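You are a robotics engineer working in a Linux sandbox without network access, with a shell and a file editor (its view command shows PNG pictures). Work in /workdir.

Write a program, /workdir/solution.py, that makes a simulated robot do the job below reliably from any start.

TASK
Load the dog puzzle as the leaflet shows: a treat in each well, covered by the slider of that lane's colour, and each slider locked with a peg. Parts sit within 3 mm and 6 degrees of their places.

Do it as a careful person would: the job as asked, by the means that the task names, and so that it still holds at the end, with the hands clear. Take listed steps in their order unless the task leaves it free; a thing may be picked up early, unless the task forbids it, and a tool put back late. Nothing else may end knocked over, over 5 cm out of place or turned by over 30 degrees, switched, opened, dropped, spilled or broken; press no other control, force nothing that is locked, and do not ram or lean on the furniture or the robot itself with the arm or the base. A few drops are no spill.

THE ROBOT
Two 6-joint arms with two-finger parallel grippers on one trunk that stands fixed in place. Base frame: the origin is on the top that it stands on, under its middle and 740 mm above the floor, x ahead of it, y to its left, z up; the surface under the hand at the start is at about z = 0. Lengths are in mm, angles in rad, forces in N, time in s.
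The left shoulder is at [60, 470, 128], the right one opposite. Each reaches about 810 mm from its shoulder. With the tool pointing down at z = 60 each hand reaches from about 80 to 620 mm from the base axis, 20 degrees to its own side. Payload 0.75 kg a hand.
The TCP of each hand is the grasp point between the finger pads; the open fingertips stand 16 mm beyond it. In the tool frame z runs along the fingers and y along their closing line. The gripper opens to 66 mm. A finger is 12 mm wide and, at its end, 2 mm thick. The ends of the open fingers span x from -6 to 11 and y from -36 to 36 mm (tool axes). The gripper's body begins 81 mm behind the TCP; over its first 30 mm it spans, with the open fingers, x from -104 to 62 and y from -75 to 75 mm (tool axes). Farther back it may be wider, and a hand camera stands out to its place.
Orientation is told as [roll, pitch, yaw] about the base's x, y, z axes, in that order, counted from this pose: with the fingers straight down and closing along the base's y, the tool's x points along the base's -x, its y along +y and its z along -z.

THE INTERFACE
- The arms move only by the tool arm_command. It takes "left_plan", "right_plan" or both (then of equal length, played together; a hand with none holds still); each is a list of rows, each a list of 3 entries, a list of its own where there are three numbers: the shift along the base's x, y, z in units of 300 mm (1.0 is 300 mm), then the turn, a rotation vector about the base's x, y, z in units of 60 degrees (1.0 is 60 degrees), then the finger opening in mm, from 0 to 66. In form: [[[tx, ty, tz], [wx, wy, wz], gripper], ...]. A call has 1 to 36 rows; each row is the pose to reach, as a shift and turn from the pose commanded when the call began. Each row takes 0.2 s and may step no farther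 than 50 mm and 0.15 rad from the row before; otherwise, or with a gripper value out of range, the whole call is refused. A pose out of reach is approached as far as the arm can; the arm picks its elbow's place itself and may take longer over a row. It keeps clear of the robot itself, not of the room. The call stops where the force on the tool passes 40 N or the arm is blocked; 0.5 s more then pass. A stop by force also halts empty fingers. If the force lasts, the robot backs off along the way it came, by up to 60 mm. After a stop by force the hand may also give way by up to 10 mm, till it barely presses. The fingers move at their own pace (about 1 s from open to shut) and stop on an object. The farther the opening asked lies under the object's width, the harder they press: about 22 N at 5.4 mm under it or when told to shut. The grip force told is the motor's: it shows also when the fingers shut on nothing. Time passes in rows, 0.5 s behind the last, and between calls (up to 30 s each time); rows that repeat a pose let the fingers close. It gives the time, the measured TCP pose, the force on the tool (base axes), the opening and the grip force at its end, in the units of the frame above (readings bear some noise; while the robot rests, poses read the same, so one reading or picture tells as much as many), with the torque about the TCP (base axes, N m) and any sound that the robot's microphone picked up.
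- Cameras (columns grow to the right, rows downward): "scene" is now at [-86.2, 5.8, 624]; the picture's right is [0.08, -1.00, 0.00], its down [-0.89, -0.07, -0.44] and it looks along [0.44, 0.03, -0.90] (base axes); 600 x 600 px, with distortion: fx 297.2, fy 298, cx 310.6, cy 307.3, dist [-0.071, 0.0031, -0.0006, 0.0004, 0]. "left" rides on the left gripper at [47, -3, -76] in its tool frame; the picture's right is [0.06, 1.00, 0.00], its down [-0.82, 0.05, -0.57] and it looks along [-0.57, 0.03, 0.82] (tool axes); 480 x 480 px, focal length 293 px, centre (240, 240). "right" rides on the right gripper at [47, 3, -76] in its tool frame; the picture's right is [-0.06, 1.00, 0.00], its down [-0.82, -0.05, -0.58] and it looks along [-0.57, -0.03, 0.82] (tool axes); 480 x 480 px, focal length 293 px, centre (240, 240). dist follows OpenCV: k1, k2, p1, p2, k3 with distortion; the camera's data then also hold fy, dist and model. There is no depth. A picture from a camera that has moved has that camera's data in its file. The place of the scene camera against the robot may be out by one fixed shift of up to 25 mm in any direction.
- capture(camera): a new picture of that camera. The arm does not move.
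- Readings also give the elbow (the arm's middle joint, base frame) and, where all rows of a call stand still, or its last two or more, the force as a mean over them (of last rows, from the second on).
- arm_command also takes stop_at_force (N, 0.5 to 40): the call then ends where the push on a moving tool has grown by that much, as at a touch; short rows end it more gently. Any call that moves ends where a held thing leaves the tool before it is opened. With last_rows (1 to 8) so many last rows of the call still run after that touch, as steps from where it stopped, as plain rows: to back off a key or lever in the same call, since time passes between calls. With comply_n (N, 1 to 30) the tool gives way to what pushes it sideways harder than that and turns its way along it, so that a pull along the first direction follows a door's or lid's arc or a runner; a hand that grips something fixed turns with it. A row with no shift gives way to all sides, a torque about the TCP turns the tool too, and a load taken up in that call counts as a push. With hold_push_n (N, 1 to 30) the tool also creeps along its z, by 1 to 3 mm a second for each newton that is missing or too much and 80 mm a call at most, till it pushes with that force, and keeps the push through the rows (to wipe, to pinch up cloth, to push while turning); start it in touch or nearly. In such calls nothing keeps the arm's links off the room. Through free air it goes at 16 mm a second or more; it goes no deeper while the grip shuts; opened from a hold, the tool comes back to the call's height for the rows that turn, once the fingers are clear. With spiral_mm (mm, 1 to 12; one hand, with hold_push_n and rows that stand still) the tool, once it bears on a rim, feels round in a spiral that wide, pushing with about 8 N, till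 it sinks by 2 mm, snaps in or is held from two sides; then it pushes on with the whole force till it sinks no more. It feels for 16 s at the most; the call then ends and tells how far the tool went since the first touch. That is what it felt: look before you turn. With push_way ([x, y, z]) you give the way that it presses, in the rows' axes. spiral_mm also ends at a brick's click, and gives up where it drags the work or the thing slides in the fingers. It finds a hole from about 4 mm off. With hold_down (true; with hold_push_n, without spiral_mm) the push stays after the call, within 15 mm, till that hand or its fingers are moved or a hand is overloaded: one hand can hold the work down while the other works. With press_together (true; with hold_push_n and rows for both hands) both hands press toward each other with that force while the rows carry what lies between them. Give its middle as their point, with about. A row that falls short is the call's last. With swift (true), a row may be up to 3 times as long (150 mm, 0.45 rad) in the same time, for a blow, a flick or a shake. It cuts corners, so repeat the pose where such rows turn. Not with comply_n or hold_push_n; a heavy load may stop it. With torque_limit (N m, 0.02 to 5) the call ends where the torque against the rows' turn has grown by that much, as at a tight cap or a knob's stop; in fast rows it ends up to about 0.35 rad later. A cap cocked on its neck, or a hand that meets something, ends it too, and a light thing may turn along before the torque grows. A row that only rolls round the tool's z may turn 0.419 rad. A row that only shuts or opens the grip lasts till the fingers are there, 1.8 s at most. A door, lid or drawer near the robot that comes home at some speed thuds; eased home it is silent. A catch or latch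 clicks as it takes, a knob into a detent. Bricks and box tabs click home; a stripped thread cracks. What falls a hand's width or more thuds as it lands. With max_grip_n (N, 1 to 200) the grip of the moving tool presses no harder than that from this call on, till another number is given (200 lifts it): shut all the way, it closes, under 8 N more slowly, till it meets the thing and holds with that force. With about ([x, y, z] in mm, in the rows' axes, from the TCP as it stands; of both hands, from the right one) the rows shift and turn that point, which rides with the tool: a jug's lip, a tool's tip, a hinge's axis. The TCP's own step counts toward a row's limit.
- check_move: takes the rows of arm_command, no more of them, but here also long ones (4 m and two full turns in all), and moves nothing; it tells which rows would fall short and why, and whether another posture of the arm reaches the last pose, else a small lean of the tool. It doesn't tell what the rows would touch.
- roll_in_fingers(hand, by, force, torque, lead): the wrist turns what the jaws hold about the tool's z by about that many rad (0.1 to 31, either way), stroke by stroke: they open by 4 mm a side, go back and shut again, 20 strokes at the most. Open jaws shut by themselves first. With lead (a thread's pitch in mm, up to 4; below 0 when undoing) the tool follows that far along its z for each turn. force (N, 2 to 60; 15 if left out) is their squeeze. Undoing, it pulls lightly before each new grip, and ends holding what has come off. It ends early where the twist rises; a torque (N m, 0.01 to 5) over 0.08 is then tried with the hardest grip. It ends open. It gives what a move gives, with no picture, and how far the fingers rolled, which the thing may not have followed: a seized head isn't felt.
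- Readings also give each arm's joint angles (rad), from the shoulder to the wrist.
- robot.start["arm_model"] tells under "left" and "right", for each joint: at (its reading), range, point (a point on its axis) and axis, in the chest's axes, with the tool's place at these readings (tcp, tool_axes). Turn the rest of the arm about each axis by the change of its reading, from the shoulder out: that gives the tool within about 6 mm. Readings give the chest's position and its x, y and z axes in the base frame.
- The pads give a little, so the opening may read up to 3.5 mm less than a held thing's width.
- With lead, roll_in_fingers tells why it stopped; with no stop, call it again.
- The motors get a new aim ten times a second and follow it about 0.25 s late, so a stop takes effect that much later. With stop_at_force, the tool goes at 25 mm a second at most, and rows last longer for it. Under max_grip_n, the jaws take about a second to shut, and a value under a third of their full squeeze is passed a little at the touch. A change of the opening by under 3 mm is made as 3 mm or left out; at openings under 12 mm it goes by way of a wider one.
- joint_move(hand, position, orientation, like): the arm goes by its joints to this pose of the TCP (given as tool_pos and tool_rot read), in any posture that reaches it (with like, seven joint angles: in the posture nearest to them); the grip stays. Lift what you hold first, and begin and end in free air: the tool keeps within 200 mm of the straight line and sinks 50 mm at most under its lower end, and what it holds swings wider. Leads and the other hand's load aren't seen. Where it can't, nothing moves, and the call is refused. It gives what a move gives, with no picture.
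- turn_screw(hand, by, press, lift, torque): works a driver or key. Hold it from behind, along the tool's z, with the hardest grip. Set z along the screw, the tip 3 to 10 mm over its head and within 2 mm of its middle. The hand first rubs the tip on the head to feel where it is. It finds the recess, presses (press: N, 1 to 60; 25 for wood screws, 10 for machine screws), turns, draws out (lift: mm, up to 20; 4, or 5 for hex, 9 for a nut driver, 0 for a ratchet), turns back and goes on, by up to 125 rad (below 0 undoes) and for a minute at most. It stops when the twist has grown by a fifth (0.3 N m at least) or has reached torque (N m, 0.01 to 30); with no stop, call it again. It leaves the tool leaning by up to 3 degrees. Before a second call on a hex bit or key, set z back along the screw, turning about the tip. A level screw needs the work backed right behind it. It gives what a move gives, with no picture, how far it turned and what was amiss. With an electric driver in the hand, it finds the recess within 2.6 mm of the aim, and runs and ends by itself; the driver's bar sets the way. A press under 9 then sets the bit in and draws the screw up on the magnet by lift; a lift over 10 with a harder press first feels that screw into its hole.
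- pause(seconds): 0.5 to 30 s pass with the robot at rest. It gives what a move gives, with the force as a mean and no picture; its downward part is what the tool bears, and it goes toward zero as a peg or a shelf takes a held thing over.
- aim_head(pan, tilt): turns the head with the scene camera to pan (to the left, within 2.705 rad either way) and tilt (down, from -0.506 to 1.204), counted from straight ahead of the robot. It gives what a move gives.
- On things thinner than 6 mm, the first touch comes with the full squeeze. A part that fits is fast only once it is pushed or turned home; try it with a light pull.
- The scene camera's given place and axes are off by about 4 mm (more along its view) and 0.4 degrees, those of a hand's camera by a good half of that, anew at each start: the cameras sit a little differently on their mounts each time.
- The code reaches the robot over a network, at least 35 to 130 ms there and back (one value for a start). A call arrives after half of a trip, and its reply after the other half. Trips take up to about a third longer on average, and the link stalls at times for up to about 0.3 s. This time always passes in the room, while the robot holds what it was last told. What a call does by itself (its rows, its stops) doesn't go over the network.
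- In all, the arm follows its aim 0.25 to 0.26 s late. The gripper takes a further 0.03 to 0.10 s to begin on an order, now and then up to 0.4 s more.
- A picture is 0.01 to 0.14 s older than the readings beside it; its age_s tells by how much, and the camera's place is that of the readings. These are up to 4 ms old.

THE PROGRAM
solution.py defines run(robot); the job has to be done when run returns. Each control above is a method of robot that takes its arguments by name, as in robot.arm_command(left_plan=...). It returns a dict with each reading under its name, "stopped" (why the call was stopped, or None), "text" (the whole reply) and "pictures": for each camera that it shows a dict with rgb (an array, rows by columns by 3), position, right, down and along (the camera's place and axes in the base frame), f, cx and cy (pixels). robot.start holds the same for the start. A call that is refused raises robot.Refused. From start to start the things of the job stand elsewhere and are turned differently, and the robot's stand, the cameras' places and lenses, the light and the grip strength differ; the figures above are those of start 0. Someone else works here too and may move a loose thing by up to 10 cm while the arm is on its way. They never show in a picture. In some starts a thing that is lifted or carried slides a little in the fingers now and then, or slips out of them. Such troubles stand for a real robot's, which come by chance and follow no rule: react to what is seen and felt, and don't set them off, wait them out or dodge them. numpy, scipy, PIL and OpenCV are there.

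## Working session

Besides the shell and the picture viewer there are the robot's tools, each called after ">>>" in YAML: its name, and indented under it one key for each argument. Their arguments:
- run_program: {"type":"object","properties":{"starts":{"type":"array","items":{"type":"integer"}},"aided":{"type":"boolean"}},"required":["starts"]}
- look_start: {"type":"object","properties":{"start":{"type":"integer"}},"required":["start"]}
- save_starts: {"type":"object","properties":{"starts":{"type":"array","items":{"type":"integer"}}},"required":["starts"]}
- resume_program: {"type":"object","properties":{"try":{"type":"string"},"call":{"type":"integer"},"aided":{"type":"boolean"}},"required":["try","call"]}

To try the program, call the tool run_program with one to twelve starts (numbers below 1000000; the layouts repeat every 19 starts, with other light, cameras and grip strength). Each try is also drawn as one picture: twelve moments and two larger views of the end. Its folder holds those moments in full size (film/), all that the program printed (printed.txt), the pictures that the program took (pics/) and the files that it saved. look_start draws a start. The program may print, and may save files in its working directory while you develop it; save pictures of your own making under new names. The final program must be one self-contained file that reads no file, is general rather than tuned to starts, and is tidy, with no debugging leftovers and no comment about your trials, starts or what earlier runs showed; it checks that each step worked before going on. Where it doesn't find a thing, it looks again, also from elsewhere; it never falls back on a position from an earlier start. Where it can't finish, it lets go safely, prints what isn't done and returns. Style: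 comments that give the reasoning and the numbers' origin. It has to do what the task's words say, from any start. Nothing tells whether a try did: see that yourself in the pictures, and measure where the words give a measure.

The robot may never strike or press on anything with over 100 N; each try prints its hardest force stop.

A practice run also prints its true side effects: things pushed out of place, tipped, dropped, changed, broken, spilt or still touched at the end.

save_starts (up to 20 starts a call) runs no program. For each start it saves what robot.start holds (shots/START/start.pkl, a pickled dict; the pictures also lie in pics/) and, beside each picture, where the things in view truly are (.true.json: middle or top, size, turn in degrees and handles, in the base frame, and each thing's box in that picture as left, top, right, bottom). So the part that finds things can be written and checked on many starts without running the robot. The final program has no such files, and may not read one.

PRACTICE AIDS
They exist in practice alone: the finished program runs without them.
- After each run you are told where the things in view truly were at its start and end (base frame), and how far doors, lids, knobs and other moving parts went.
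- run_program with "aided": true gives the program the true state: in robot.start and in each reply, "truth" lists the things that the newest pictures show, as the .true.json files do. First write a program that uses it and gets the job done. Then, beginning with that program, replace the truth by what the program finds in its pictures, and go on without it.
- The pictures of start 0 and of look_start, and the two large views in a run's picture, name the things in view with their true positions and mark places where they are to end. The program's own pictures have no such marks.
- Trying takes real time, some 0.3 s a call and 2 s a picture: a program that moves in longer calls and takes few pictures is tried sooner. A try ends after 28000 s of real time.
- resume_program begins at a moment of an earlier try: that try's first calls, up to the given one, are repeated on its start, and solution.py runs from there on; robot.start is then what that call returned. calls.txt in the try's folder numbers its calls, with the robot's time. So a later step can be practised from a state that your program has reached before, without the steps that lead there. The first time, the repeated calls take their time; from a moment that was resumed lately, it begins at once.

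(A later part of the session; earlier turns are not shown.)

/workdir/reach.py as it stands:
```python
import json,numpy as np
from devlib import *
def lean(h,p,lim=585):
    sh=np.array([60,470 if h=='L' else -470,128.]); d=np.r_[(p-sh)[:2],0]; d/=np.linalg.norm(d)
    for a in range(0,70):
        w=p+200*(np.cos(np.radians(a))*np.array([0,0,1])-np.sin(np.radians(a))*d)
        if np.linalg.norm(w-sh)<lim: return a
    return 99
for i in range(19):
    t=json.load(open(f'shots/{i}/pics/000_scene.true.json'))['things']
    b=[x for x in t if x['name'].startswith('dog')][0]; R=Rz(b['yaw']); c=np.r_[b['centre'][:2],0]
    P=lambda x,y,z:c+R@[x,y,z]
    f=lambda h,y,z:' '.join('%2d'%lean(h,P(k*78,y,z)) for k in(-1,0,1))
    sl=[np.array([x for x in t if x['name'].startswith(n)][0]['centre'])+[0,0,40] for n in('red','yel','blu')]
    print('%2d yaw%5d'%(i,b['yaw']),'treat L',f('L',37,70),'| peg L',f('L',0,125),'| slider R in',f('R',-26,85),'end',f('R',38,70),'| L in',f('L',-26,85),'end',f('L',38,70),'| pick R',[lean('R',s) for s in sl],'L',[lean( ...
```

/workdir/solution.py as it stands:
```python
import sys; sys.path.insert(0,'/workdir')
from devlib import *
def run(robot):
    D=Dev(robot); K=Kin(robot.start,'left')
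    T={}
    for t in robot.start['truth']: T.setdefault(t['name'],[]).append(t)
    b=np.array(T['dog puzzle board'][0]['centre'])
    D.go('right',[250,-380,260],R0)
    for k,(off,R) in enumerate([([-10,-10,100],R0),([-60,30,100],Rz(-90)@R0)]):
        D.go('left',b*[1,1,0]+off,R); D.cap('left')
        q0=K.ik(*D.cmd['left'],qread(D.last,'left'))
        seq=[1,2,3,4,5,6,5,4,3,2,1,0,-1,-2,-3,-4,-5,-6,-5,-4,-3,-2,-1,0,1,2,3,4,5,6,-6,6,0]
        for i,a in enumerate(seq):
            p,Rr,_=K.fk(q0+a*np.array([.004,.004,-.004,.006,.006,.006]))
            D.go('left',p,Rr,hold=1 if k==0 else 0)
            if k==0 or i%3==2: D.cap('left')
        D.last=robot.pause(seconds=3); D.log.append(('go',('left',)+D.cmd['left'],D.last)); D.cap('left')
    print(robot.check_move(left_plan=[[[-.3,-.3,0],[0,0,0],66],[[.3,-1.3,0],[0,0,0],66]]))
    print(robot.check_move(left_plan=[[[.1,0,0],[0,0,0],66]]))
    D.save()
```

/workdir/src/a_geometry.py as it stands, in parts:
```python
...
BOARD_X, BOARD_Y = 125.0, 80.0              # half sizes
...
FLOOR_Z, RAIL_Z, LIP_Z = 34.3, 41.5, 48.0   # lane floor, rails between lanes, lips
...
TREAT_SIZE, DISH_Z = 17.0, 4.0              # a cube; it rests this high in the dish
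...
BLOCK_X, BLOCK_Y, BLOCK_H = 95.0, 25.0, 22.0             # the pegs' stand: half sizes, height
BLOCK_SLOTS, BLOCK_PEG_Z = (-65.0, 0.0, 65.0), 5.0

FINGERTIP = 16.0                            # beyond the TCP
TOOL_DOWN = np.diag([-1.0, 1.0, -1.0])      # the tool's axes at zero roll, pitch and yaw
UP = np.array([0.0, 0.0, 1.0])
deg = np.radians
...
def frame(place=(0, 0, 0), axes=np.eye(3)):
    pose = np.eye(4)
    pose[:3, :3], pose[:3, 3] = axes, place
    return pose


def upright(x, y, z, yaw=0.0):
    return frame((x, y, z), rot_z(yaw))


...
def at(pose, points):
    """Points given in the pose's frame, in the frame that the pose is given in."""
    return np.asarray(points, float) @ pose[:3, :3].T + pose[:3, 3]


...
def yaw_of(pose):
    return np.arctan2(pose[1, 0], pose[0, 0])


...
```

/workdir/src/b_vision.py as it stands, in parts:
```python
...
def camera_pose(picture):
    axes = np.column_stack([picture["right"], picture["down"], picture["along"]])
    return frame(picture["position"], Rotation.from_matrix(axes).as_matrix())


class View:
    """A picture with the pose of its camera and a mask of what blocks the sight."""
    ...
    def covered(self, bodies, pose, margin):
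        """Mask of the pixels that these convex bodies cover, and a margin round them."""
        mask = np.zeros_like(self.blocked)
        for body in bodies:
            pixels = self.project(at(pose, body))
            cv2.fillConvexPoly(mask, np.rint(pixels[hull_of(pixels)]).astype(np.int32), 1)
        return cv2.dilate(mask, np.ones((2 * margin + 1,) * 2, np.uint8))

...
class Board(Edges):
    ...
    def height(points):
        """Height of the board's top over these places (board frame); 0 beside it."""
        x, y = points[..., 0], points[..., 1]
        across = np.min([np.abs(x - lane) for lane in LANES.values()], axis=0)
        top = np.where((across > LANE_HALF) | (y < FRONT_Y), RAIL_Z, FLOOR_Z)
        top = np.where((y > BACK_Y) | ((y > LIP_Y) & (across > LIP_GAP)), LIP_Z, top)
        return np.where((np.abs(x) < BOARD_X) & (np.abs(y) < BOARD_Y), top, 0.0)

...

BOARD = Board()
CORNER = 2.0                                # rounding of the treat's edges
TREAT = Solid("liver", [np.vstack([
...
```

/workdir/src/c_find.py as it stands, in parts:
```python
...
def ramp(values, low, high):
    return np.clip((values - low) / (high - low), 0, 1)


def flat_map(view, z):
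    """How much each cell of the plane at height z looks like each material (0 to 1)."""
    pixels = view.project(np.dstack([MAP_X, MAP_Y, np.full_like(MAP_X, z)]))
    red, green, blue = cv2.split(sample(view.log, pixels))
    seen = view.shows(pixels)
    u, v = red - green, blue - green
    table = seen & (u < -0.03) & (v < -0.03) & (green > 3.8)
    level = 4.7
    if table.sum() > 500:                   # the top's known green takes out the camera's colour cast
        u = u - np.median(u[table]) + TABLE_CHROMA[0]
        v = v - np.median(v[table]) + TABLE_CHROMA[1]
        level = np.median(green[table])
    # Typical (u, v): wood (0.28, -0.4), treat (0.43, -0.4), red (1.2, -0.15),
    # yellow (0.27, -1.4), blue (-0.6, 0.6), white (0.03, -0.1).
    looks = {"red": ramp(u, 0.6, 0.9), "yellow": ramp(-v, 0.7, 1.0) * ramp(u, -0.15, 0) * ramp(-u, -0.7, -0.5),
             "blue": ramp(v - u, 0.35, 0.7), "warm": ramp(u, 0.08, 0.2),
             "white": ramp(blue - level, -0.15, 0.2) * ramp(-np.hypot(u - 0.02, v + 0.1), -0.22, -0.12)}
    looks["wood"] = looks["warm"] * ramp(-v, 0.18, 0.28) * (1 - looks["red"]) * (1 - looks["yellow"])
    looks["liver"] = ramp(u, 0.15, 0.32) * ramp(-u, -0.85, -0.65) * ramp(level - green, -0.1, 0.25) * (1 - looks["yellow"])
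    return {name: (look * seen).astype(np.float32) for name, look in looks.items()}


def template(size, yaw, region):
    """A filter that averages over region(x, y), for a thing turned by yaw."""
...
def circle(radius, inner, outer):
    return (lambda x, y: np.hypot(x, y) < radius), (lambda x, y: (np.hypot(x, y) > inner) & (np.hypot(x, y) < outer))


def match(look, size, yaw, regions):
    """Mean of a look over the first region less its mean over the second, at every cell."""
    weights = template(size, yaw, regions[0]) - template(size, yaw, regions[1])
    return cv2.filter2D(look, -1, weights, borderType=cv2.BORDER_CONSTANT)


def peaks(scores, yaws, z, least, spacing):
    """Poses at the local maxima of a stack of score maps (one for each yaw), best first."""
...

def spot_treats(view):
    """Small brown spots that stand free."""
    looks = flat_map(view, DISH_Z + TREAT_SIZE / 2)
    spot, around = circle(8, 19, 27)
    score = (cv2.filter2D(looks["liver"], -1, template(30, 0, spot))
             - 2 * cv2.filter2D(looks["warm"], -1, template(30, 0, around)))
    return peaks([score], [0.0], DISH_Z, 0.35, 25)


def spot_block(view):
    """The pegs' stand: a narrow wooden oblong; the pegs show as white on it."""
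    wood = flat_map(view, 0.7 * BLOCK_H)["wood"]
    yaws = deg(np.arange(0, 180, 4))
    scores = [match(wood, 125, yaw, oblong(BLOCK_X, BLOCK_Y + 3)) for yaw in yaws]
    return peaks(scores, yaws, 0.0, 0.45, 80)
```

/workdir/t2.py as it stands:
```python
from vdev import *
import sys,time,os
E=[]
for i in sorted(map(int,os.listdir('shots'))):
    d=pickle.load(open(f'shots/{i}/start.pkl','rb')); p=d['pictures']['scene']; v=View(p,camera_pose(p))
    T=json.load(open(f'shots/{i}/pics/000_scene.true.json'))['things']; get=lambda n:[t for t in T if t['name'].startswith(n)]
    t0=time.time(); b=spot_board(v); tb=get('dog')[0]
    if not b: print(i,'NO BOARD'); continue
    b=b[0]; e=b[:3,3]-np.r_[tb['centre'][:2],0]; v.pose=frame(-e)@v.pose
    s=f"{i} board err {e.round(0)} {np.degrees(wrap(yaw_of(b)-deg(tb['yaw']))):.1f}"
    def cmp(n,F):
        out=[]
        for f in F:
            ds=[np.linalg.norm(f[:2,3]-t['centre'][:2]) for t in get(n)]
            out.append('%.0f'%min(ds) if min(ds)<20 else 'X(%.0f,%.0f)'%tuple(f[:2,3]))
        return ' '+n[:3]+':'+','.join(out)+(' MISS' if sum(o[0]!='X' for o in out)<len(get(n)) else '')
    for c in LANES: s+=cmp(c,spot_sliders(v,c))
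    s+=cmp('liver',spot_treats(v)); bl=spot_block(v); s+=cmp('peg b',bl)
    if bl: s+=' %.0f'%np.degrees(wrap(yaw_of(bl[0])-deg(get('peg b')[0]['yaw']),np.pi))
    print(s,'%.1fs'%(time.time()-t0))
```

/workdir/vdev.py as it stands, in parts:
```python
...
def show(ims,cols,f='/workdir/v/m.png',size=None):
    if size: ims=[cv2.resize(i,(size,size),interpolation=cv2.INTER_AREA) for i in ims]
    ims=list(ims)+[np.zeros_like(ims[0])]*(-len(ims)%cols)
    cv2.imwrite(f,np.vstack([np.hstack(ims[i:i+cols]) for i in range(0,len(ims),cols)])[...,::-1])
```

```bash
cd /workdir && ls runs/003_start8/pics runs/004_start13/pics | head -80; cat mont.py; cat runs/004_start13/solution.py; ls v
```

```text
runs/003_start8/pics:
000_left.json
000_left.png
000_right.json
000_right.png
000_scene.json
000_scene.png
002_scene.json
002_scene.png
004_left.json
004_left.png
006_left.json
006_left.png
008_left.json
008_left.png
011_left.json
011_left.png
013_left.json
013_left.png
015_left.json
015_left.png
017_left.json
017_left.png
020_left.json
020_left.png
022_left.json
022_left.png
024_left.json
024_left.png
026_left.json
026_left.png
030_left.json
030_left.png
032_left.json
032_left.png
035_left.json
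035_left.png
037_left.json
037_left.png
039_left.json
039_left.png
042_left.json
042_left.png
044_left.json
044_left.png
046_right.json
046_right.png
049_right.json
049_right.png

runs/004_start13/pics:
000_left.json
000_left.png
000_right.json
000_right.png
000_scene.json
000_scene.png
002_scene.json
002_scene.png
004_left.json
004_left.png
006_left.json
006_left.png
008_left.json
008_left.png
011_left.json
011_left.png
013_left.json
013_left.png
015_left.json
015_left.png
017_left.json
017_left.png
020_left.json
020_left.png
022_left.json
022_left.png
024_left.json
024_left.png
027_left.json
import sys,glob
from PIL import Image, ImageDraw
def mont(files,out,cols=3,scale=1.0,rot=180):
    ims=[]
    for f in files:
        im=Image.open(f).convert('RGB')
        if 'scene' not in f and rot: im=im.rotate(rot)
        s=int(480*scale); im=im.resize((s,s),Image.LANCZOS)
        ImageDraw.Draw(im).text((4,4),f.split('/')[-1],fill=(255,0,255)); ims.append(im)
    W=Image.new('RGB',(cols*s,((len(ims)+cols-1)//cols)*s))
    for k,im in enumerate(ims): W.paste(im,((k%cols)*s,(k//cols)*s))
    W.save(out)
if __name__=='__main__':
    mont(sys.argv[4:],sys.argv[1],int(sys.argv[2]),float(sys.argv[3]))
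import sys; sys.path.insert(0,'/workdir')
from devlib import *
def run(robot):
    D=Dev(robot)
    T={}
    for t in robot.start['truth']: T.setdefault(t['name'],[]).append(t)
    b=np.array(T['dog puzzle board'][0]['centre']); b[2]=35
    D.go('right',[250,-380,260],R0)
    r=D.cap('scene')
    for yaw,pitch,dist,off in [(0,0,280,0),(0,30,250,0),(0,30,190,0),(-45,15,230,0),(-90,0,250,0),(-90,30,200,0),(-90,15,190,60),(-90,15,190,-60),(-140,0,230,0),(-170,20,210,0),(-90,0,280,0),(0,10,190,60),(0,10,190,-60),(45,10,230,0),(0,0,280,0)]:
        R=Rz(yaw)@Ry(pitch)@R0
        p=lookat(b+[off,0,0],dist,R); p[2]=max(p[2],100)
        if D.go('left',p,R): D.cap('left')
    p=np.array(T['bone peg'][1]['centre'])
    D.go('left',[p[0],p[1],200],R0); D.cap('left')
    D.go('left',[p[0],p[1],115],R0); D.cap('left')
    D.go('left',[p[0],p[1],115],Rz(-80)@R0); D.cap('left')
    D.go('left',[p[0]-70,p[1],115],Ry(-30)@R0); D.cap('left')
    p=np.array(T['liver treat'][1]['centre'])
    D.go('left',[p[0],p[1],115],R0); D.cap('left')
    D.go('left',[p[0],p[1],60],R0); D.cap('left')
    D.go('left',[p[0],p[1],160],R0,g=20); D.cap('left')
    D.go('left',g=0,hold=3); D.cap('left')
    p=np.array(T['yellow slider'][0]['centre'])
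    D.go('right',[p[0],p[1],150],R0); D.cap('right')
    D.go('right',[p[0],p[1],70],R0); D.cap('right')
    D.go('right',[p[0]-50,p[1],60],Ry(-30)@R0); D.cap('right')
    D.save()
hands.png
m.png
m2.png
scenes0.png
scenes1.png
scenes2.png
```

```bash
cd /workdir && ls runs/004_start13/pics/*.png | tail -14; python3 mont.py v/m.png 4 0.8 $(ls runs/004_start13/pics/0[3-9]*.png | tail -12); grep -n -i "leaf" -r runs/00*/printed.txt | head -3; ls pics | head -30
```

```text
runs/004_start13/pics/031_left.png
runs/004_start13/pics/034_left.png
runs/004_start13/pics/036_left.png
runs/004_start13/pics/038_left.png
runs/004_start13/pics/041_left.png
runs/004_start13/pics/043_left.png
runs/004_start13/pics/046_left.png
runs/004_start13/pics/048_left.png
runs/004_start13/pics/050_left.png
runs/004_start13/pics/052_left.png
runs/004_start13/pics/055_left.png
runs/004_start13/pics/057_right.png
runs/004_start13/pics/059_right.png
runs/004_start13/pics/062_right.png
runs/003_start8/printed.txt:1:[{'name': 'dog puzzle board', 'centre': [245.0, 58.0, 24.0], 'size': [250.0, 160.0, 48.0], 'yaw': -100.0, 'tilt': 0, 'foot_top_z': [0.0, 48.0]}, {'name': 'liver treat', 'centre': [296.0, 382.0, 13.0], 'size': [17.0, 17.0, 17.0], 'yaw': -139.0, 'tilt': 0, 'foot_top_z': [4.0, 21.0]}, {'name': 'red slider', 'centre': [214.0, -304.0, 17.0], 'size': [56.0, 56.0, 33.0], 'yaw': 85.0, 'tilt': 0, 'foot_top_z': [0.0, 33.0]}, {'name': 'bone peg', 'centre': [457.0, 355.0, 41.0], 'size': [28.0, 16.0, 72.0], 'yaw': -1.0, 'tilt': 0, 'foot_top_z': [5.0, 77.0]}, {'name': 'liver treat', 'centre': [262.0, 332.0, 13.0], 'size': [17.0, 17.0, 17.0], 'yaw': -119.0, 'tilt': 0, 'foot_top_z': [4.0, 21.0]}, {'name': 'yellow slider', 'centre': [378.0, -128.0, 17.0], 'size': [56.0, 56.0, 33.0], 'yaw': 12.0, 'tilt': 0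, 'foot_top_z': [0.0, 33.0]}, {'name': 'bone peg', 'centre': [456.0, 290.0, 41.0], 'size': [28.0, 16.0, 72.0], 'yaw': -1.0, 'tilt': 0, 'foot_top_z': [5.0, 77.0]}, {'name': 'liver treat', 'centre': [228.0, 282.0, 13.0], 'size': [17.0, 17.0, 17.0], 'yaw': -99.0, 'tilt': 0, 'foot_top_z': [4.0, 21.0]}, {'name': 'blue slider', 'centre': [164.0, -164.0, 17.0], 'size': [56.0, 56.0, 33.0], 'yaw': -139.0, 'tilt': 0, 'foot_top_z': [0.0, 33.0]}, {'name': 'bone peg', 'centre': [455.0, 225.0, 41.0], 'size': [28.0, 16.0, 72.0], 'yaw': -1.0, 'tilt': 0, 'foot_top_z': [5.0, 77.0]}, {'name': 'treat dish', 'centre': [262.0, 332.0, 5.0], 'size': [190.0, 75.0, 9.0], 'yaw': -124.0, 'tilt': 0, 'foot_top_z': [0.0, 9.0]}, {'name': 'peg block', 'centre': [456.0, 290.0, 11.0], 'size': [190.0, 50.0, 22.0], 'yaw': -91.0, 'tilt': 0, 'foot_top_z': [0.0, 22.0]}, {'name': 'leaflet', 'centre': [632.0, -23.0, 133.0], 'size': [420.0, 193.0, 265.0], 'yaw': -92.0, 'tilt': 0, 'foot_top_z': [0.0, 265.0]}]
runs/005_start18/printed.txt:70:{'stopped': None, 'text': 'left hand would fall short: row 2 (row 2: the arm is stretched; short by 257.0 mm and 0.0 rad; no clear posture reaches the last pose from here)', 'left hand would fall short': 'row 2 (row 2: the arm is stretched; short by 257.0 mm and 0.0 rad; no clear posture reaches the last pose from here)', 'truth': [{'name': 'dog puzzle board', 'centre': [236.0, 32.0, 24.0], 'size': [250.0, 160.0, 48.0], 'yaw': -1.0, 'tilt': 0, 'foot_top_z': [0.0, 48.0]}, {'name': 'liver treat', 'centre': [249.0, 357.0, 13.0], 'size': [17.0, 17.0, 17.0], 'yaw': -92.0, 'tilt': 0, 'foot_top_z': [4.0, 21.0]}, {'name': 'red slider', 'centre': [357.0, -312.0, 17.0], 'size': [56.0, 56.0, 33.0], 'yaw': -98.0, 'tilt': 0, 'foot_top_z': [0.0, 33.0]}, {'name': 'bone peg', 'centre': [469.0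, 424.0, 41.0], 'size': [28.0, 16.0, 72.0], 'yaw': -3.0, 'tilt': 0, 'foot_top_z': [5.0, 77.0]}, {'name': 'liver treat', 'centre': [262.0, 299.0, 13.0], 'size': [17.0, 17.0, 17.0], 'yaw': -72.0, 'tilt': 0, 'foot_top_z': [4.0, 21.0]}, {'name': 'yellow slider', 'centre': [312.0, -159.0, 17.0], 'size': [56.0, 56.0, 33.0], 'yaw': 109.0, 'tilt': 0, 'foot_top_z': [0.0, 33.0]}, {'name': 'bone peg', 'centre': [466.0, 360.0, 41.0], 'size': [28.0, 16.0, 72.0], 'yaw': -3.0, 'tilt': 0, 'foot_top_z': [5.0, 77.0]}, {'name': 'liver treat', 'centre': [276.0, 241.0, 13.0], 'size': [17.0, 17.0, 17.0], 'yaw': -52.0, 'tilt': 0, 'foot_top_z': [4.0, 21.0]}, {'name': 'blue slider', 'centre': [167.0, -265.0, 17.0], 'size': [56.0, 56.0, 33.0], 'yaw': -113.0, 'tilt': 0, 'foot_top_z': [0.0, 33.0]}, {'name': 'bone peg', 'centre': [462.0, 295.0, 41.0], 'size': [28.0, 16.0, 72.0], 'yaw': -3.0, 'tilt': 0, 'foot_top_z': [5.0, 77.0]}, {'name': 'treat dish', 'centre': [262.0, 299.0, 5.0], 'size': [190.0, 75.0, 9.0], 'yaw': -77.0, 'tilt': 0, 'foot_top_z': [0.0, 9.0]}, {'name': 'leaflet', 'centre': [583.0, 27.0, 133.0], 'size': [420.0, 193.0, 265.0], 'yaw': -85.0, 'tilt': 0, 'foot_top_z': [0.0, 265.0]}, {'name': 'peg block', 'centre': [466.0, 360.0, 11.0], 'size': [190.0, 50.0, 22.0], 'yaw': -93.0, 'tilt': 0, 'foot_top_z': [0.0, 22.0]}, {'name': 'potted coleus', 'centre': [650.0, -469.0, 136.0], 'size': [148.0, 147.0, 240.0], 'yaw': -90.0, 'tilt': 0, 'foot_top_z': [0.0, 273.0]}], 'pictures': {}}
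runs/005_start18/printed.txt:71:{'stopped': None, 'text': 'every row is in reach', 'every row is in reach': '', 'truth': [{'name': 'dog puzzle board', 'centre': [236.0, 32.0, 24.0], 'size': [250.0, 160.0, 48.0], 'yaw': -1.0, 'tilt': 0, 'foot_top_z': [0.0, 48.0]}, {'name': 'liver treat', 'centre': [249.0, 357.0, 13.0], 'size': [17.0, 17.0, 17.0], 'yaw': -92.0, 'tilt': 0, 'foot_top_z': [4.0, 21.0]}, {'name': 'red slider', 'centre': [357.0, -312.0, 17.0], 'size': [56.0, 56.0, 33.0], 'yaw': -98.0, 'tilt': 0, 'foot_top_z': [0.0, 33.0]}, {'name': 'bone peg', 'centre': [469.0, 424.0, 41.0], 'size': [28.0, 16.0, 72.0], 'yaw': -3.0, 'tilt': 0, 'foot_top_z': [5.0, 77.0]}, {'name': 'liver treat', 'centre': [262.0, 299.0, 13.0], 'size': [17.0, 17.0, 17.0], 'yaw': -72.0, 'tilt': 0, 'foot_top_z': [4.0, 21.0]}, {'name': 'yellow slider', 'centre': [312.0, -159.0, 17.0], 'size': [56.0, 56.0, 33.0], 'yaw': 109.0, 'tilt': 0, 'foot_top_z': [0.0, 33.0]}, {'name': 'bone peg', 'centre': [466.0, 360.0, 41.0], 'size': [28.0, 16.0, 72.0], 'yaw': -3.0, 'tilt': 0, 'foot_top_z': [5.0, 77.0]}, {'name': 'liver treat', 'centre': [276.0, 241.0, 13.0], 'size': [17.0, 17.0, 17.0], 'yaw': -52.0, 'tilt': 0, 'foot_top_z': [4.0, 21.0]}, {'name': 'blue slider', 'centre': [167.0, -265.0, 17.0], 'size': [56.0, 56.0, 33.0], 'yaw': -113.0, 'tilt': 0, 'foot_top_z': [0.0, 33.0]}, {'name': 'bone peg', 'centre': [462.0, 295.0, 41.0], 'size': [28.0, 16.0, 72.0], 'yaw': -3.0, 'tilt': 0, 'foot_top_z': [5.0, 77.0]}, {'name': 'treat dish', 'centre': [262.0, 299.0, 5.0], 'size': [190.0, 75.0, 9.0], 'yaw': -77.0, 'tilt': 0, 'foot_top_z': [0.0, 9.0]}, {'name': 'leaflet', 'centre': [583.0, 27.0, 133.0], 'size': [420.0, 193.0, 265.0], 'yaw': -85.0, 'tilt': 0, 'foot_top_z': [0.0, 265.0]}, {'name': 'peg block', 'centre': [466.0,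 360.0, 11.0], 'size': [190.0, 50.0, 22.0], 'yaw': -93.0, 'tilt': 0, 'foot_top_z': [0.0, 22.0]}, {'name': 'potted coleus', 'centre': [650.0, -469.0, 136.0], 'size': [148.0, 147.0, 240.0], 'yaw': -90.0, 'tilt': 0, 'foot_top_z': [0.0, 273.0]}], 'pictures': {}}
```

View /workdir/v/m.png

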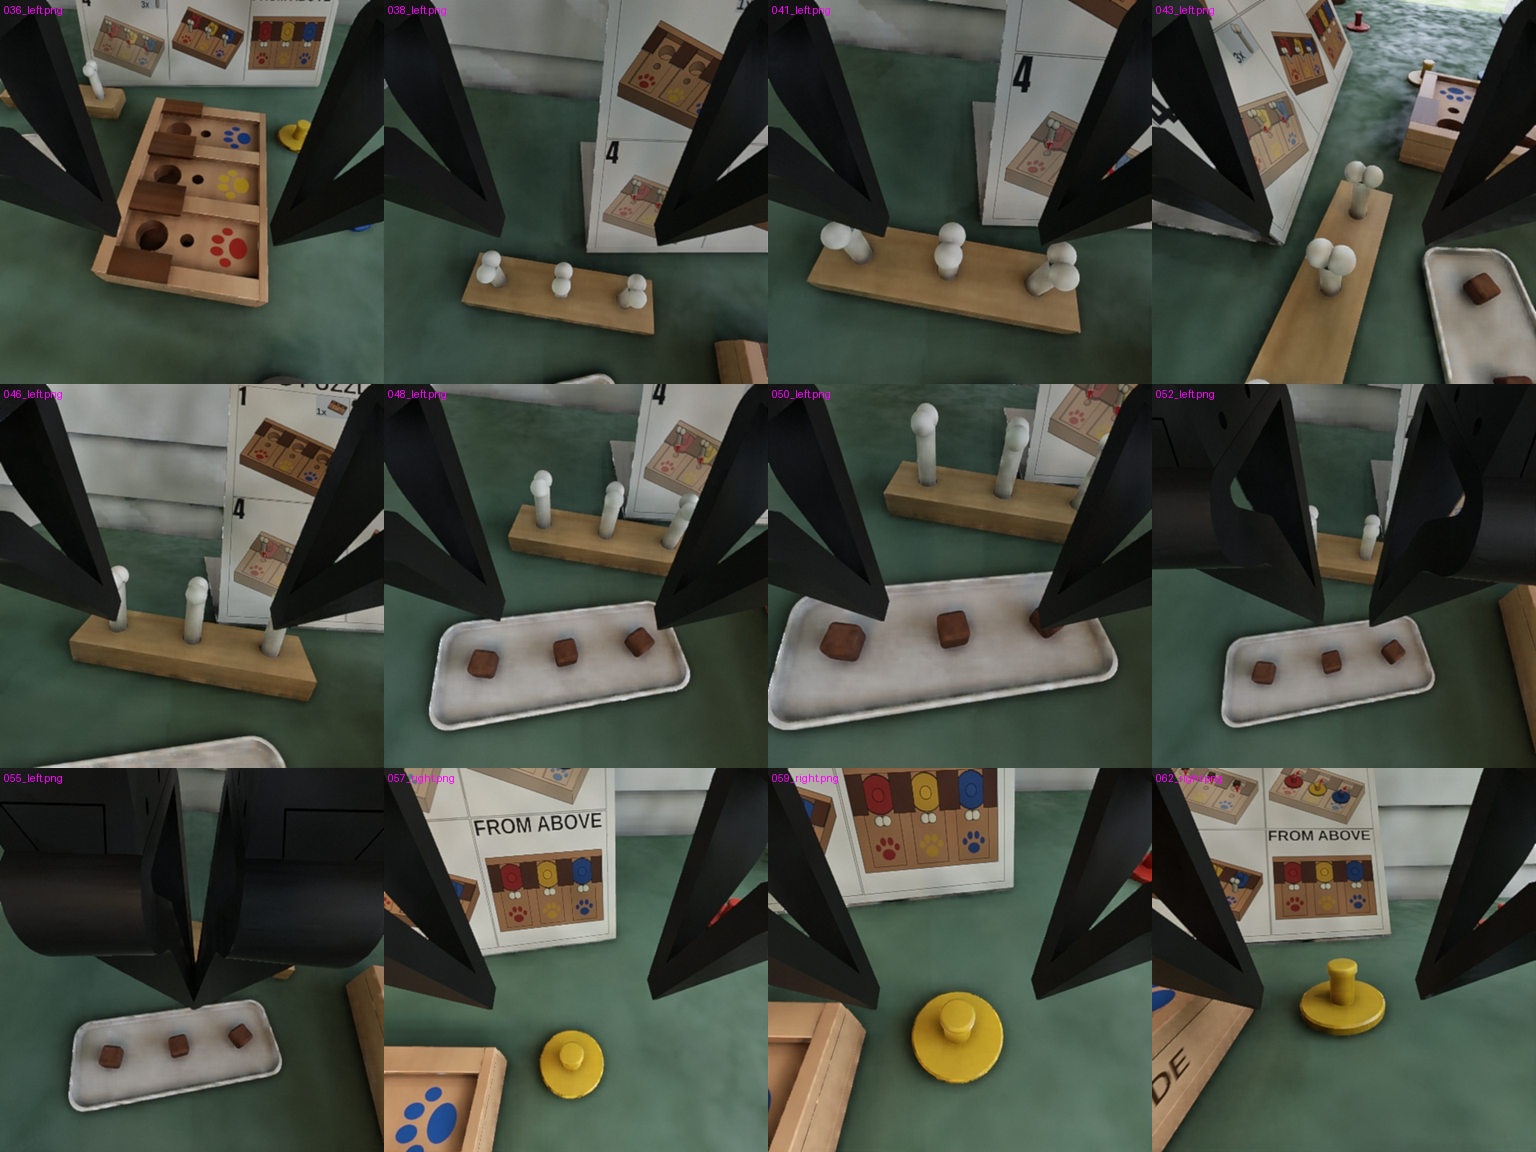

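```bash
cd /workdir && cat > t3.py <<'EOF'
from vdev import *
import os
ims=[]
for i in range(19):
    d=pickle.load(open(f'shots/{i}/start.pkl','rb')); p=d['pictures']['scene']; v=View(p,camera_pose(p))
    T=json.load(open(f'shots/{i}/pics/000_scene.true.json'))['things']
    tr=[t for t in T if t['name'].startswith('liver')]
    L=v.log; u=L[...,0]-L[...,1]; w=L[...,2]-L[...,1]
    tab=(u<-.03)&(w<-.03)&(L[...,1]>3.8); tab[:200]=0; tab[480:]=0
    du=np.median(u[tab])+.17; dv=np.median(w[tab])+.22; lev=np.median(L[...,1][tab])
    s=''
    for t in tr:
        b=t['box']; x,y=(b[0]+b[2])//2,(b[1]+b[3])//2
        s+=' | %.2f %.2f %.2f'%(u[y-1:y+2,x-1:x+2].mean()-du,w[y-1:y+2,x-1:x+2].mean()-dv,L[y-1:y+2,x-1:x+2,1].mean()-lev)
    print(i,'lev %.2f'%lev,s)
    b=[t for t in T if t['name'].startswith('treat d')][0]['box']; x,y=(b[0]+b[2])//2,(b[1]+b[3])//2
    ims.append(cv2.resize(p['rgb'][y-60:y+60,x-60:x+60],(300,300),interpolation=cv2.INTER_CUBIC))
show(ims,5)
EOF
python3 t3.py
```

```text
0 lev 4.70  | 0.44 -0.37 -0.57 | 0.47 -0.41 -0.61 | 0.38 -0.28 -0.23
1 lev 4.75  | 0.41 -0.32 -0.38 | 0.46 -0.34 -0.62 | 0.39 -0.30 -0.31
2 lev 4.77  | 0.42 -0.32 -0.88 | 0.42 -0.33 -0.61 | 0.44 -0.36 -0.48
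3 lev 4.80  | 0.43 -0.31 -0.56 | 0.42 -0.33 -0.52 | 0.41 -0.30 -0.51
4 lev 4.95  | 0.39 -0.36 -0.84 | 0.38 -0.35 -0.61 | 0.37 -0.33 -0.39
5 lev 4.43  | 0.48 -0.34 -0.51 | 0.49 -0.30 -0.52 | 0.46 -0.34 -0.51
6 lev 4.99  | 0.38 -0.31 -0.45 | 0.39 -0.32 -0.33 | 0.39 -0.32 -0.36
7 lev 4.92  | 0.39 -0.37 -0.43 | 0.37 -0.34 -0.35 | 0.43 -0.44 -0.54
8 lev 4.77  | 0.43 -0.31 -0.42 | 0.43 -0.33 -0.43 | 0.43 -0.30 -0.49
9 lev 4.73  | 0.45 -0.33 -1.30 | 0.42 -0.36 -0.51 | 0.46 -0.39 -0.58
10 lev 4.80  | 0.40 -0.34 -0.43 | 0.42 -0.37 -0.45 | 0.41 -0.35 -0.45
11 lev 4.99  | 0.39 -0.37 -0.61 | 0.36 -0.33 -0.36 | 0.37 -0.34 -0.36
12 lev 4.68  | 0.46 -0.35 -0.45 | 0.45 -0.33 -0.38 | 0.47 -0.33 -0.47
13 lev 4.40  | 0.41 -0.31 -0.63 | 0.47 -0.33 -0.63 | 0.56 -0.38 -0.82
14 lev 4.68  | 0.41 -0.31 -0.23 | 0.43 -0.34 -0.42 | 0.45 -0.33 -0.45
15 lev 4.79  | 0.39 -0.36 -0.26 | 0.41 -0.35 -0.27 | 0.43 -0.38 -0.31
16 lev 4.83  | 0.43 -0.38 -0.42 | 0.41 -0.34 -0.36 | 0.42 -0.37 -0.46
17 lev 4.70  | 0.45 -0.32 -0.44 | 0.46 -0.33 -0.45 | 0.43 -0.33 -0.41
18 lev 4.72  | 0.39 -0.32 -0.45 | 0.43 -0.32 -0.48 | 0.43 -0.33 -0.48
```

View /workdir/v/m.png

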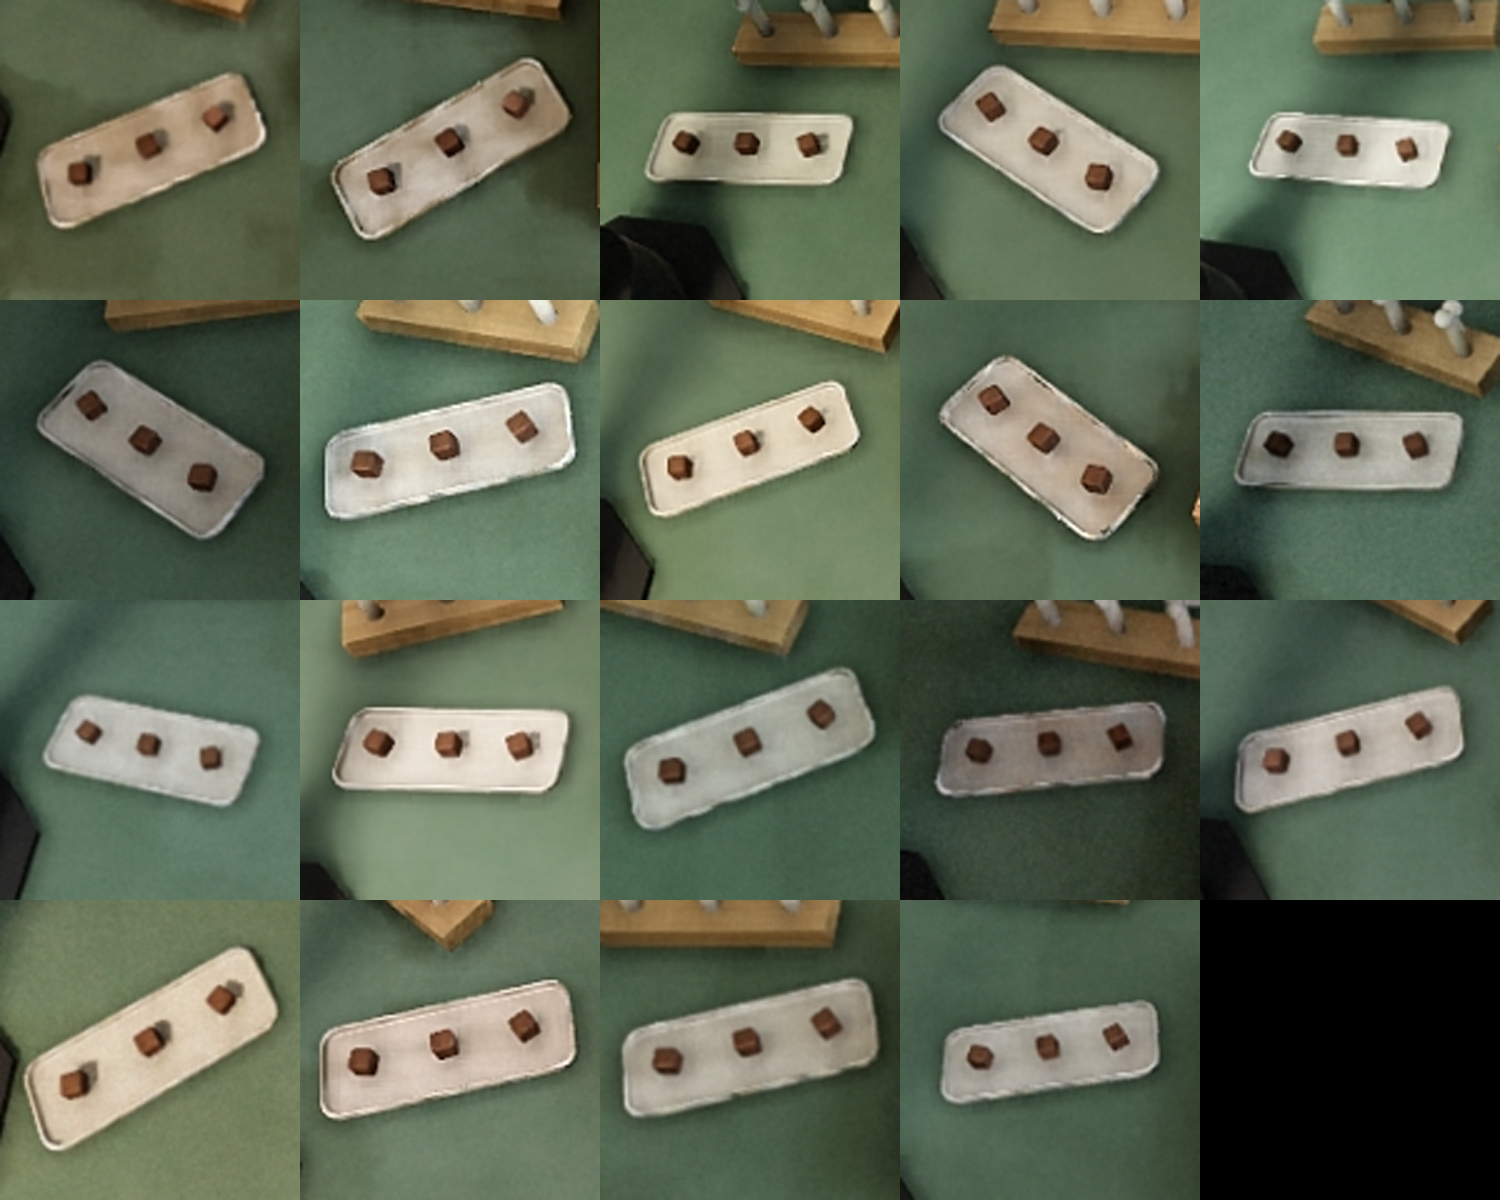

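```bash
cd /workdir && sed -i 's/lim=585/lim=595/' reach.py && python3 reach.py
```

```text
 0 yaw  166 treat L  4  0  0 | peg L  1  0  0 | slider R in  0  0  0 end  0  0  0 | L in  0  0  0 end  5  0  0 | pick R [0, 0, 0] L [99, 56, 48]
 1 yaw   -2 treat L  0  0  0 | peg L  0  0  0 | slider R in  0  0  0 end  0  0  0 | L in  0  0  1 end  0  0  0 | pick R [0, 0, 0] L [99, 33, 99]
 2 yaw   77 treat L  0  0  0 | peg L  0  0  0 | slider R in  0 18 41 end  0 14 36 | L in  0  0  0 end  0  0  0 | pick R [0, 0, 0] L [99, 39, 0]
 3 yaw   32 treat L  0  0  0 | peg L  0  0  0 | slider R in  0  0 12 end  0  3 21 | L in  0  0  0 end  0  0  0 | pick R [0, 0, 0] L [99, 56, 37]
 4 yaw -140 treat L  0  0  0 | peg L  0  0  0 | slider R in 31 12  0 end 21  2  0 | L in  0  0  0 end  0  0  0 | pick R [0, 0, 0] L [99, 23, 12]
 5 yaw  -38 treat L  0  0  0 | peg L  0  0  0 | slider R in  0  0  0 end  4  0  0 | L in  0  0  0 end  0  0  0 | pick R [0, 0, 0] L [99, 46, 34]
 6 yaw  -88 treat L  0  0  3 | peg L  0  0  6 | slider R in  0  0  0 end  0  0  0 | L in  0  0  2 end  0  0  3 | pick R [0, 0, 0] L [99, 15, 39]
 7 yaw -173 treat L  0  0  0 | peg L  0  0  0 | slider R in 20  8  0 end  5  0  0 | L in  0  0  0 end  0  0  0 | pick R [0, 0, 0] L [99, 25, 0]
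 8 yaw -100 treat L  0  0  0 | peg L  0  0  0 | slider R in 17  0  0 end 19  0  0 | L in  0  0  0 end  0  0  0 | pick R [0, 0, 0] L [99, 28, 18]
 9 yaw  -29 treat L  0  0  0 | peg L  0  0  0 | slider R in  0  0  0 end  1  0  0 | L in  0  0  0 end  0  0  0 | pick R [0, 0, 0] L [99, 99, 32]
10 yaw -164 treat L  0  0  0 | peg L  0  0  0 | slider R in  4  0  0 end  0  0  0 | L in  0  0  0 end  0  0  0 | pick R [0, 0, 0] L [99, 32, 99]
11 yaw  175 treat L  0  0  0 | peg L  0  0  0 | slider R in 26 18 12 end  9  0  0 | L in  0  0  0 end  0  0  0 | pick R [0, 0, 0] L [99, 35, 45]
12 yaw  -13 treat L  0  0  6 | peg L  0  5 18 | slider R in  0  0  0 end  0  0  0 | L in  0  7 20 end  0  0  6 | pick R [0, 0, 0] L [99, 99, 49]
13 yaw   -4 treat L  0  0  0 | peg L  0  0  0 | slider R in  0  0  5 end 11 14 20 | L in  0  0  0 end  0  0  0 | pick R [0, 0, 0] L [99, 5, 5]
14 yaw  -12 treat L  0  0  0 | peg L  0  0  0 | slider R in  0  0  0 end  5  7 12 | L in  0  0  0 end  0  0  0 | pick R [0, 0, 0] L [99, 53, 17]
15 yaw -134 treat L  0  0  3 | peg L  0  0  0 | slider R in  0  0  0 end  0  0  0 | L in  0  0  0 end  0  0  4 | pick R [0, 0, 0] L [99, 64, 53]
16 yaw  149 treat L  6  0  0 | peg L  5  0  0 | slider R in  0  0  0 end  0  0  0 | L in  0  0  0 end  7  0  0 | pick R [0, 0, 0] L [99, 50, 53]
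17 yaw  173 treat L  0  0  0 | peg L  0  0  0 | slider R in  0  0  0 end  0  0  0 | L in  0  0  0 end  0  0  0 | pick R [0, 0, 0] L [99, 27, 99]
18 yaw   -1 treat L  0  0  0 | peg L  0  0  0 | slider R in  0  0  0 end  0  0  6 | L in  0  0  0 end  0  0  0 | pick R [0, 0, 0] L [99, 28, 49]
```

```bash
cd /workdir && python3 - <<'EOF'
import re
p='src/c_find.py'; s=open(p).read()
old=s[s.index('def spot_treats'):s.index('def spot_block')]
new='''def spot_treats(view):
    """Small brown spots that stand free; those with the white dish round them come first."""
    looks = flat_map(view, DISH_Z + TREAT_SIZE / 2)
    spot, around = (template(30, 0, region) for region in circle(8, 19, 27))
    score = cv2.filter2D(looks["liver"], -1, spot) - 3 * cv2.filter2D(looks["liver"], -1, around)
    return peaks([score * (1 + cv2.filter2D(looks["white"], -1, around))], [0.0], DISH_Z, 0.5, 25)


'''
s=s.replace(old,new)
s=s.replace('''"white": ramp(blue - level, -0.15, 0.2) * ramp(-np.hypot(u - 0.02, v + 0.1), -0.22, -0.12)}''','''"white": ramp(red - level, -0.1, 0.2) * ramp(-np.hypot(u - 0.04, v + 0.1), -0.26, -0.16)}''')
s=s.rstrip('\n')+'''


def spot_leaflet(view):
    """The leaflet's foot: a white strip with the bare top before it and at its ends."""
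    white = flat_map(view, 0.0)["white"]
    yaws = deg(np.arange(-30, 31, 3))
    regions = (lambda x, y: (np.abs(x - 12) < 12) & (np.abs(y) < LEAFLET_Y),
               lambda x, y: (np.abs(x + 3) < 27) & (np.abs(y) < LEAFLET_Y + 40) & ((x < -4) | (np.abs(y) > LEAFLET_Y + 10)))
    return peaks([match(white, 260, yaw, regions) for yaw in yaws], yaws, 0.0, 0.35, 400)[:1]


'''
open(p,'w').write(s)
p='src/a_geometry.py'; s=open(p).read()
s=s.replace('''BLOCK_SLOTS, BLOCK_PEG_Z = (-65.0, 0.0, 65.0), 5.0
''','''BLOCK_SLOTS, BLOCK_PEG_Z = (-65.0, 0.0, 65.0), 5.0
# The leaflet leans back from its foot, where its origin is: depth, half width, height.
LEAFLET_X, LEAFLET_Y, LEAFLET_H = 135.0, 210.0, 265.0
''')
open(p,'w').write(s)
p='src/b_vision.py'; s=open(p).read()
s=s.replace('''BOARD = Board()
''','''def box(half_x, half_y, low, high):
    return np.array(list(itertools.product((-half_x, half_x), (-half_y, half_y), (low, high))))


BOARD = Board()
BOARD_BODY, BLOCK_BODY = box(BOARD_X, BOARD_Y, 0, LIP_Z), box(BLOCK_X, BLOCK_Y, 0, BLOCK_H)
LEAFLET_BODY = np.array([(x, y, z) for x, z in ((0, 0), (LEAFLET_X, 0), (LEAFLET_X, LEAFLET_H))
                         for y in (-LEAFLET_Y, LEAFLET_Y)])
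''')
open(p,'w').write(s)
s=open('t2.py').read()
s=s.replace("    def cmp(n,F):","""    lf=spot_leaflet(v); tl=get('leaflet')[0]; ft=at(upright(*tl['centre'][:2],0,deg(tl['yaw']+90)),(-96,0,0))
    s+=' leaf '+(str((lf[0][:2,3]-ft[:2]).round())+' %.0f'%(np.degrees(yaw_of(lf[0]))-tl['yaw']-90) if lf else 'NONE')
    v.blocked|=v.covered([BOARD_BODY],frame(-e)@b,2)
    if lf: v.blocked|=v.covered([LEAFLET_BODY],lf[0],0)
    def cmp(n,F):""")
open('t2.py','w').write(s)
EOF
python3 t2.py
```

```text
0 board err [ -2. -10.  10.] -0.3 leaf [ 2. -3.] 0 red:4 yel:3 blu:5 liv:3,1,2,X(285,258) peg:3,X(576,-600) 0 1.6s
1 board err [-12.  16.  18.] 0.2 leaf [ 5. -2.] 1 red:5 yel:2 blu:0 liv:1,1,4,X(372,231) peg:3 0 1.4s
2 board err [-2. 16. 16.] 0.4 leaf [ 6. -1.] -1 red:1 yel:2 blu:4 liv:5,4,4,X(405,312) peg:5 1 1.4s
3 board err [10. -9. 10.] -0.3 leaf [ 5. -2.] -2 red:4 yel:2 blu:1 liv:3,4,2 peg:4,X(648,-495) 0 1.5s
4 board err [-6.  3. 15.] -0.4 leaf [-604.  150.] 4 red:0 yel:1 blu:1 liv:1,1,2,X(642,237),X(558,27),X(552,-141) peg:3,X(564,-54) -1 1.5s
5 board err [ 5. 11.  6.] -0.5 leaf [5. 2.] 0 red:5 yel:4 blu:1 liv:0,1,1 peg:5,X(609,-516) 1 1.5s
6 board err [-16.   7.  14.] 0.6 leaf [4. 5.] -1 red:3 yel:2 blu:2 liv:2,5,2,X(669,-660) peg:7,X(609,-528) 0 1.4s
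7 board err [ 9. 15. 23.] 0.5 leaf [5. 1.] -2 red:2 yel:1 blu:3 liv:4,3,2 peg:3,X(648,-495) 0 1.4s
8 board err [-11.   6.  13.] -0.1 leaf [7. 2.] -1 red:1 yel:2 blu:1 liv:3,1,2,X(429,216) peg:3,X(651,-495) -1 1.5s
9 board err [19. -7. 19.] 0.2 leaf [ 7. -7.] 1 red:1 yel:3 blu:3 liv:3,1,4,X(420,345) peg:5,X(648,-498),X(363,267) -2 1.5s
10 board err [ 8. 12. 13.] -0.0 leaf [  2. -25.] 2 red:0 yel:2 blu:1 liv:2,1,1,X(378,204) peg:4,X(648,-543) -2 1.5s
11 board err [12. -2.  9.] -0.0 leaf [ 6. -0.] 0 red:3 yel:0 blu:4 liv:3,3,6 peg:8,X(651,-495) 2 1.4s
12 board err [ 6. -7.  1.] 0.3 leaf [ 2. -1.] -1 red:5 yel:1 blu:3 liv:2,0,1 peg:4,X(654,-609) 1 1.4s
13 board err [ -3. -12.  19.] -0.2 leaf [5. 1.] 0 red:2 yel:2 blu:1 liv:2,3,1,X(366,252),X(369,285) peg:3 -2 1.4s
14 board err [13. -9. 16.] -0.0 leaf [ 6. -1.] -1 red:4 yel:1 blu:4 liv:1,1,2,X(441,357) peg:4 -1 1.4s
15 board err [-11.  -9.  10.] -0.4 leaf [4. 1.] 0 red:4 yel:1 blu:3 liv:2,1,3,X(372,306) peg:2,X(627,-540) -2 1.4s
16 board err [ -8. -15.   4.] -0.3 leaf [5. 3.] -1 red:4 yel:0 blu:3 liv:5,1,4 peg:7,X(651,-498) 1 1.4s
17 board err [ 6.  7. 10.] -0.3 leaf [ 5. -3.] 0 red:3 yel:4 blu:1 liv:3,2,2,X(666,-660) peg:3,X(618,-537) 1 1.3s
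18 board err [-6.  9. 18.] 0.3 leaf [5. 2.] 1 red:0 yel:3 blu:2 liv:3,1,3 peg:4,X(648,-492) 1 1.3s
```

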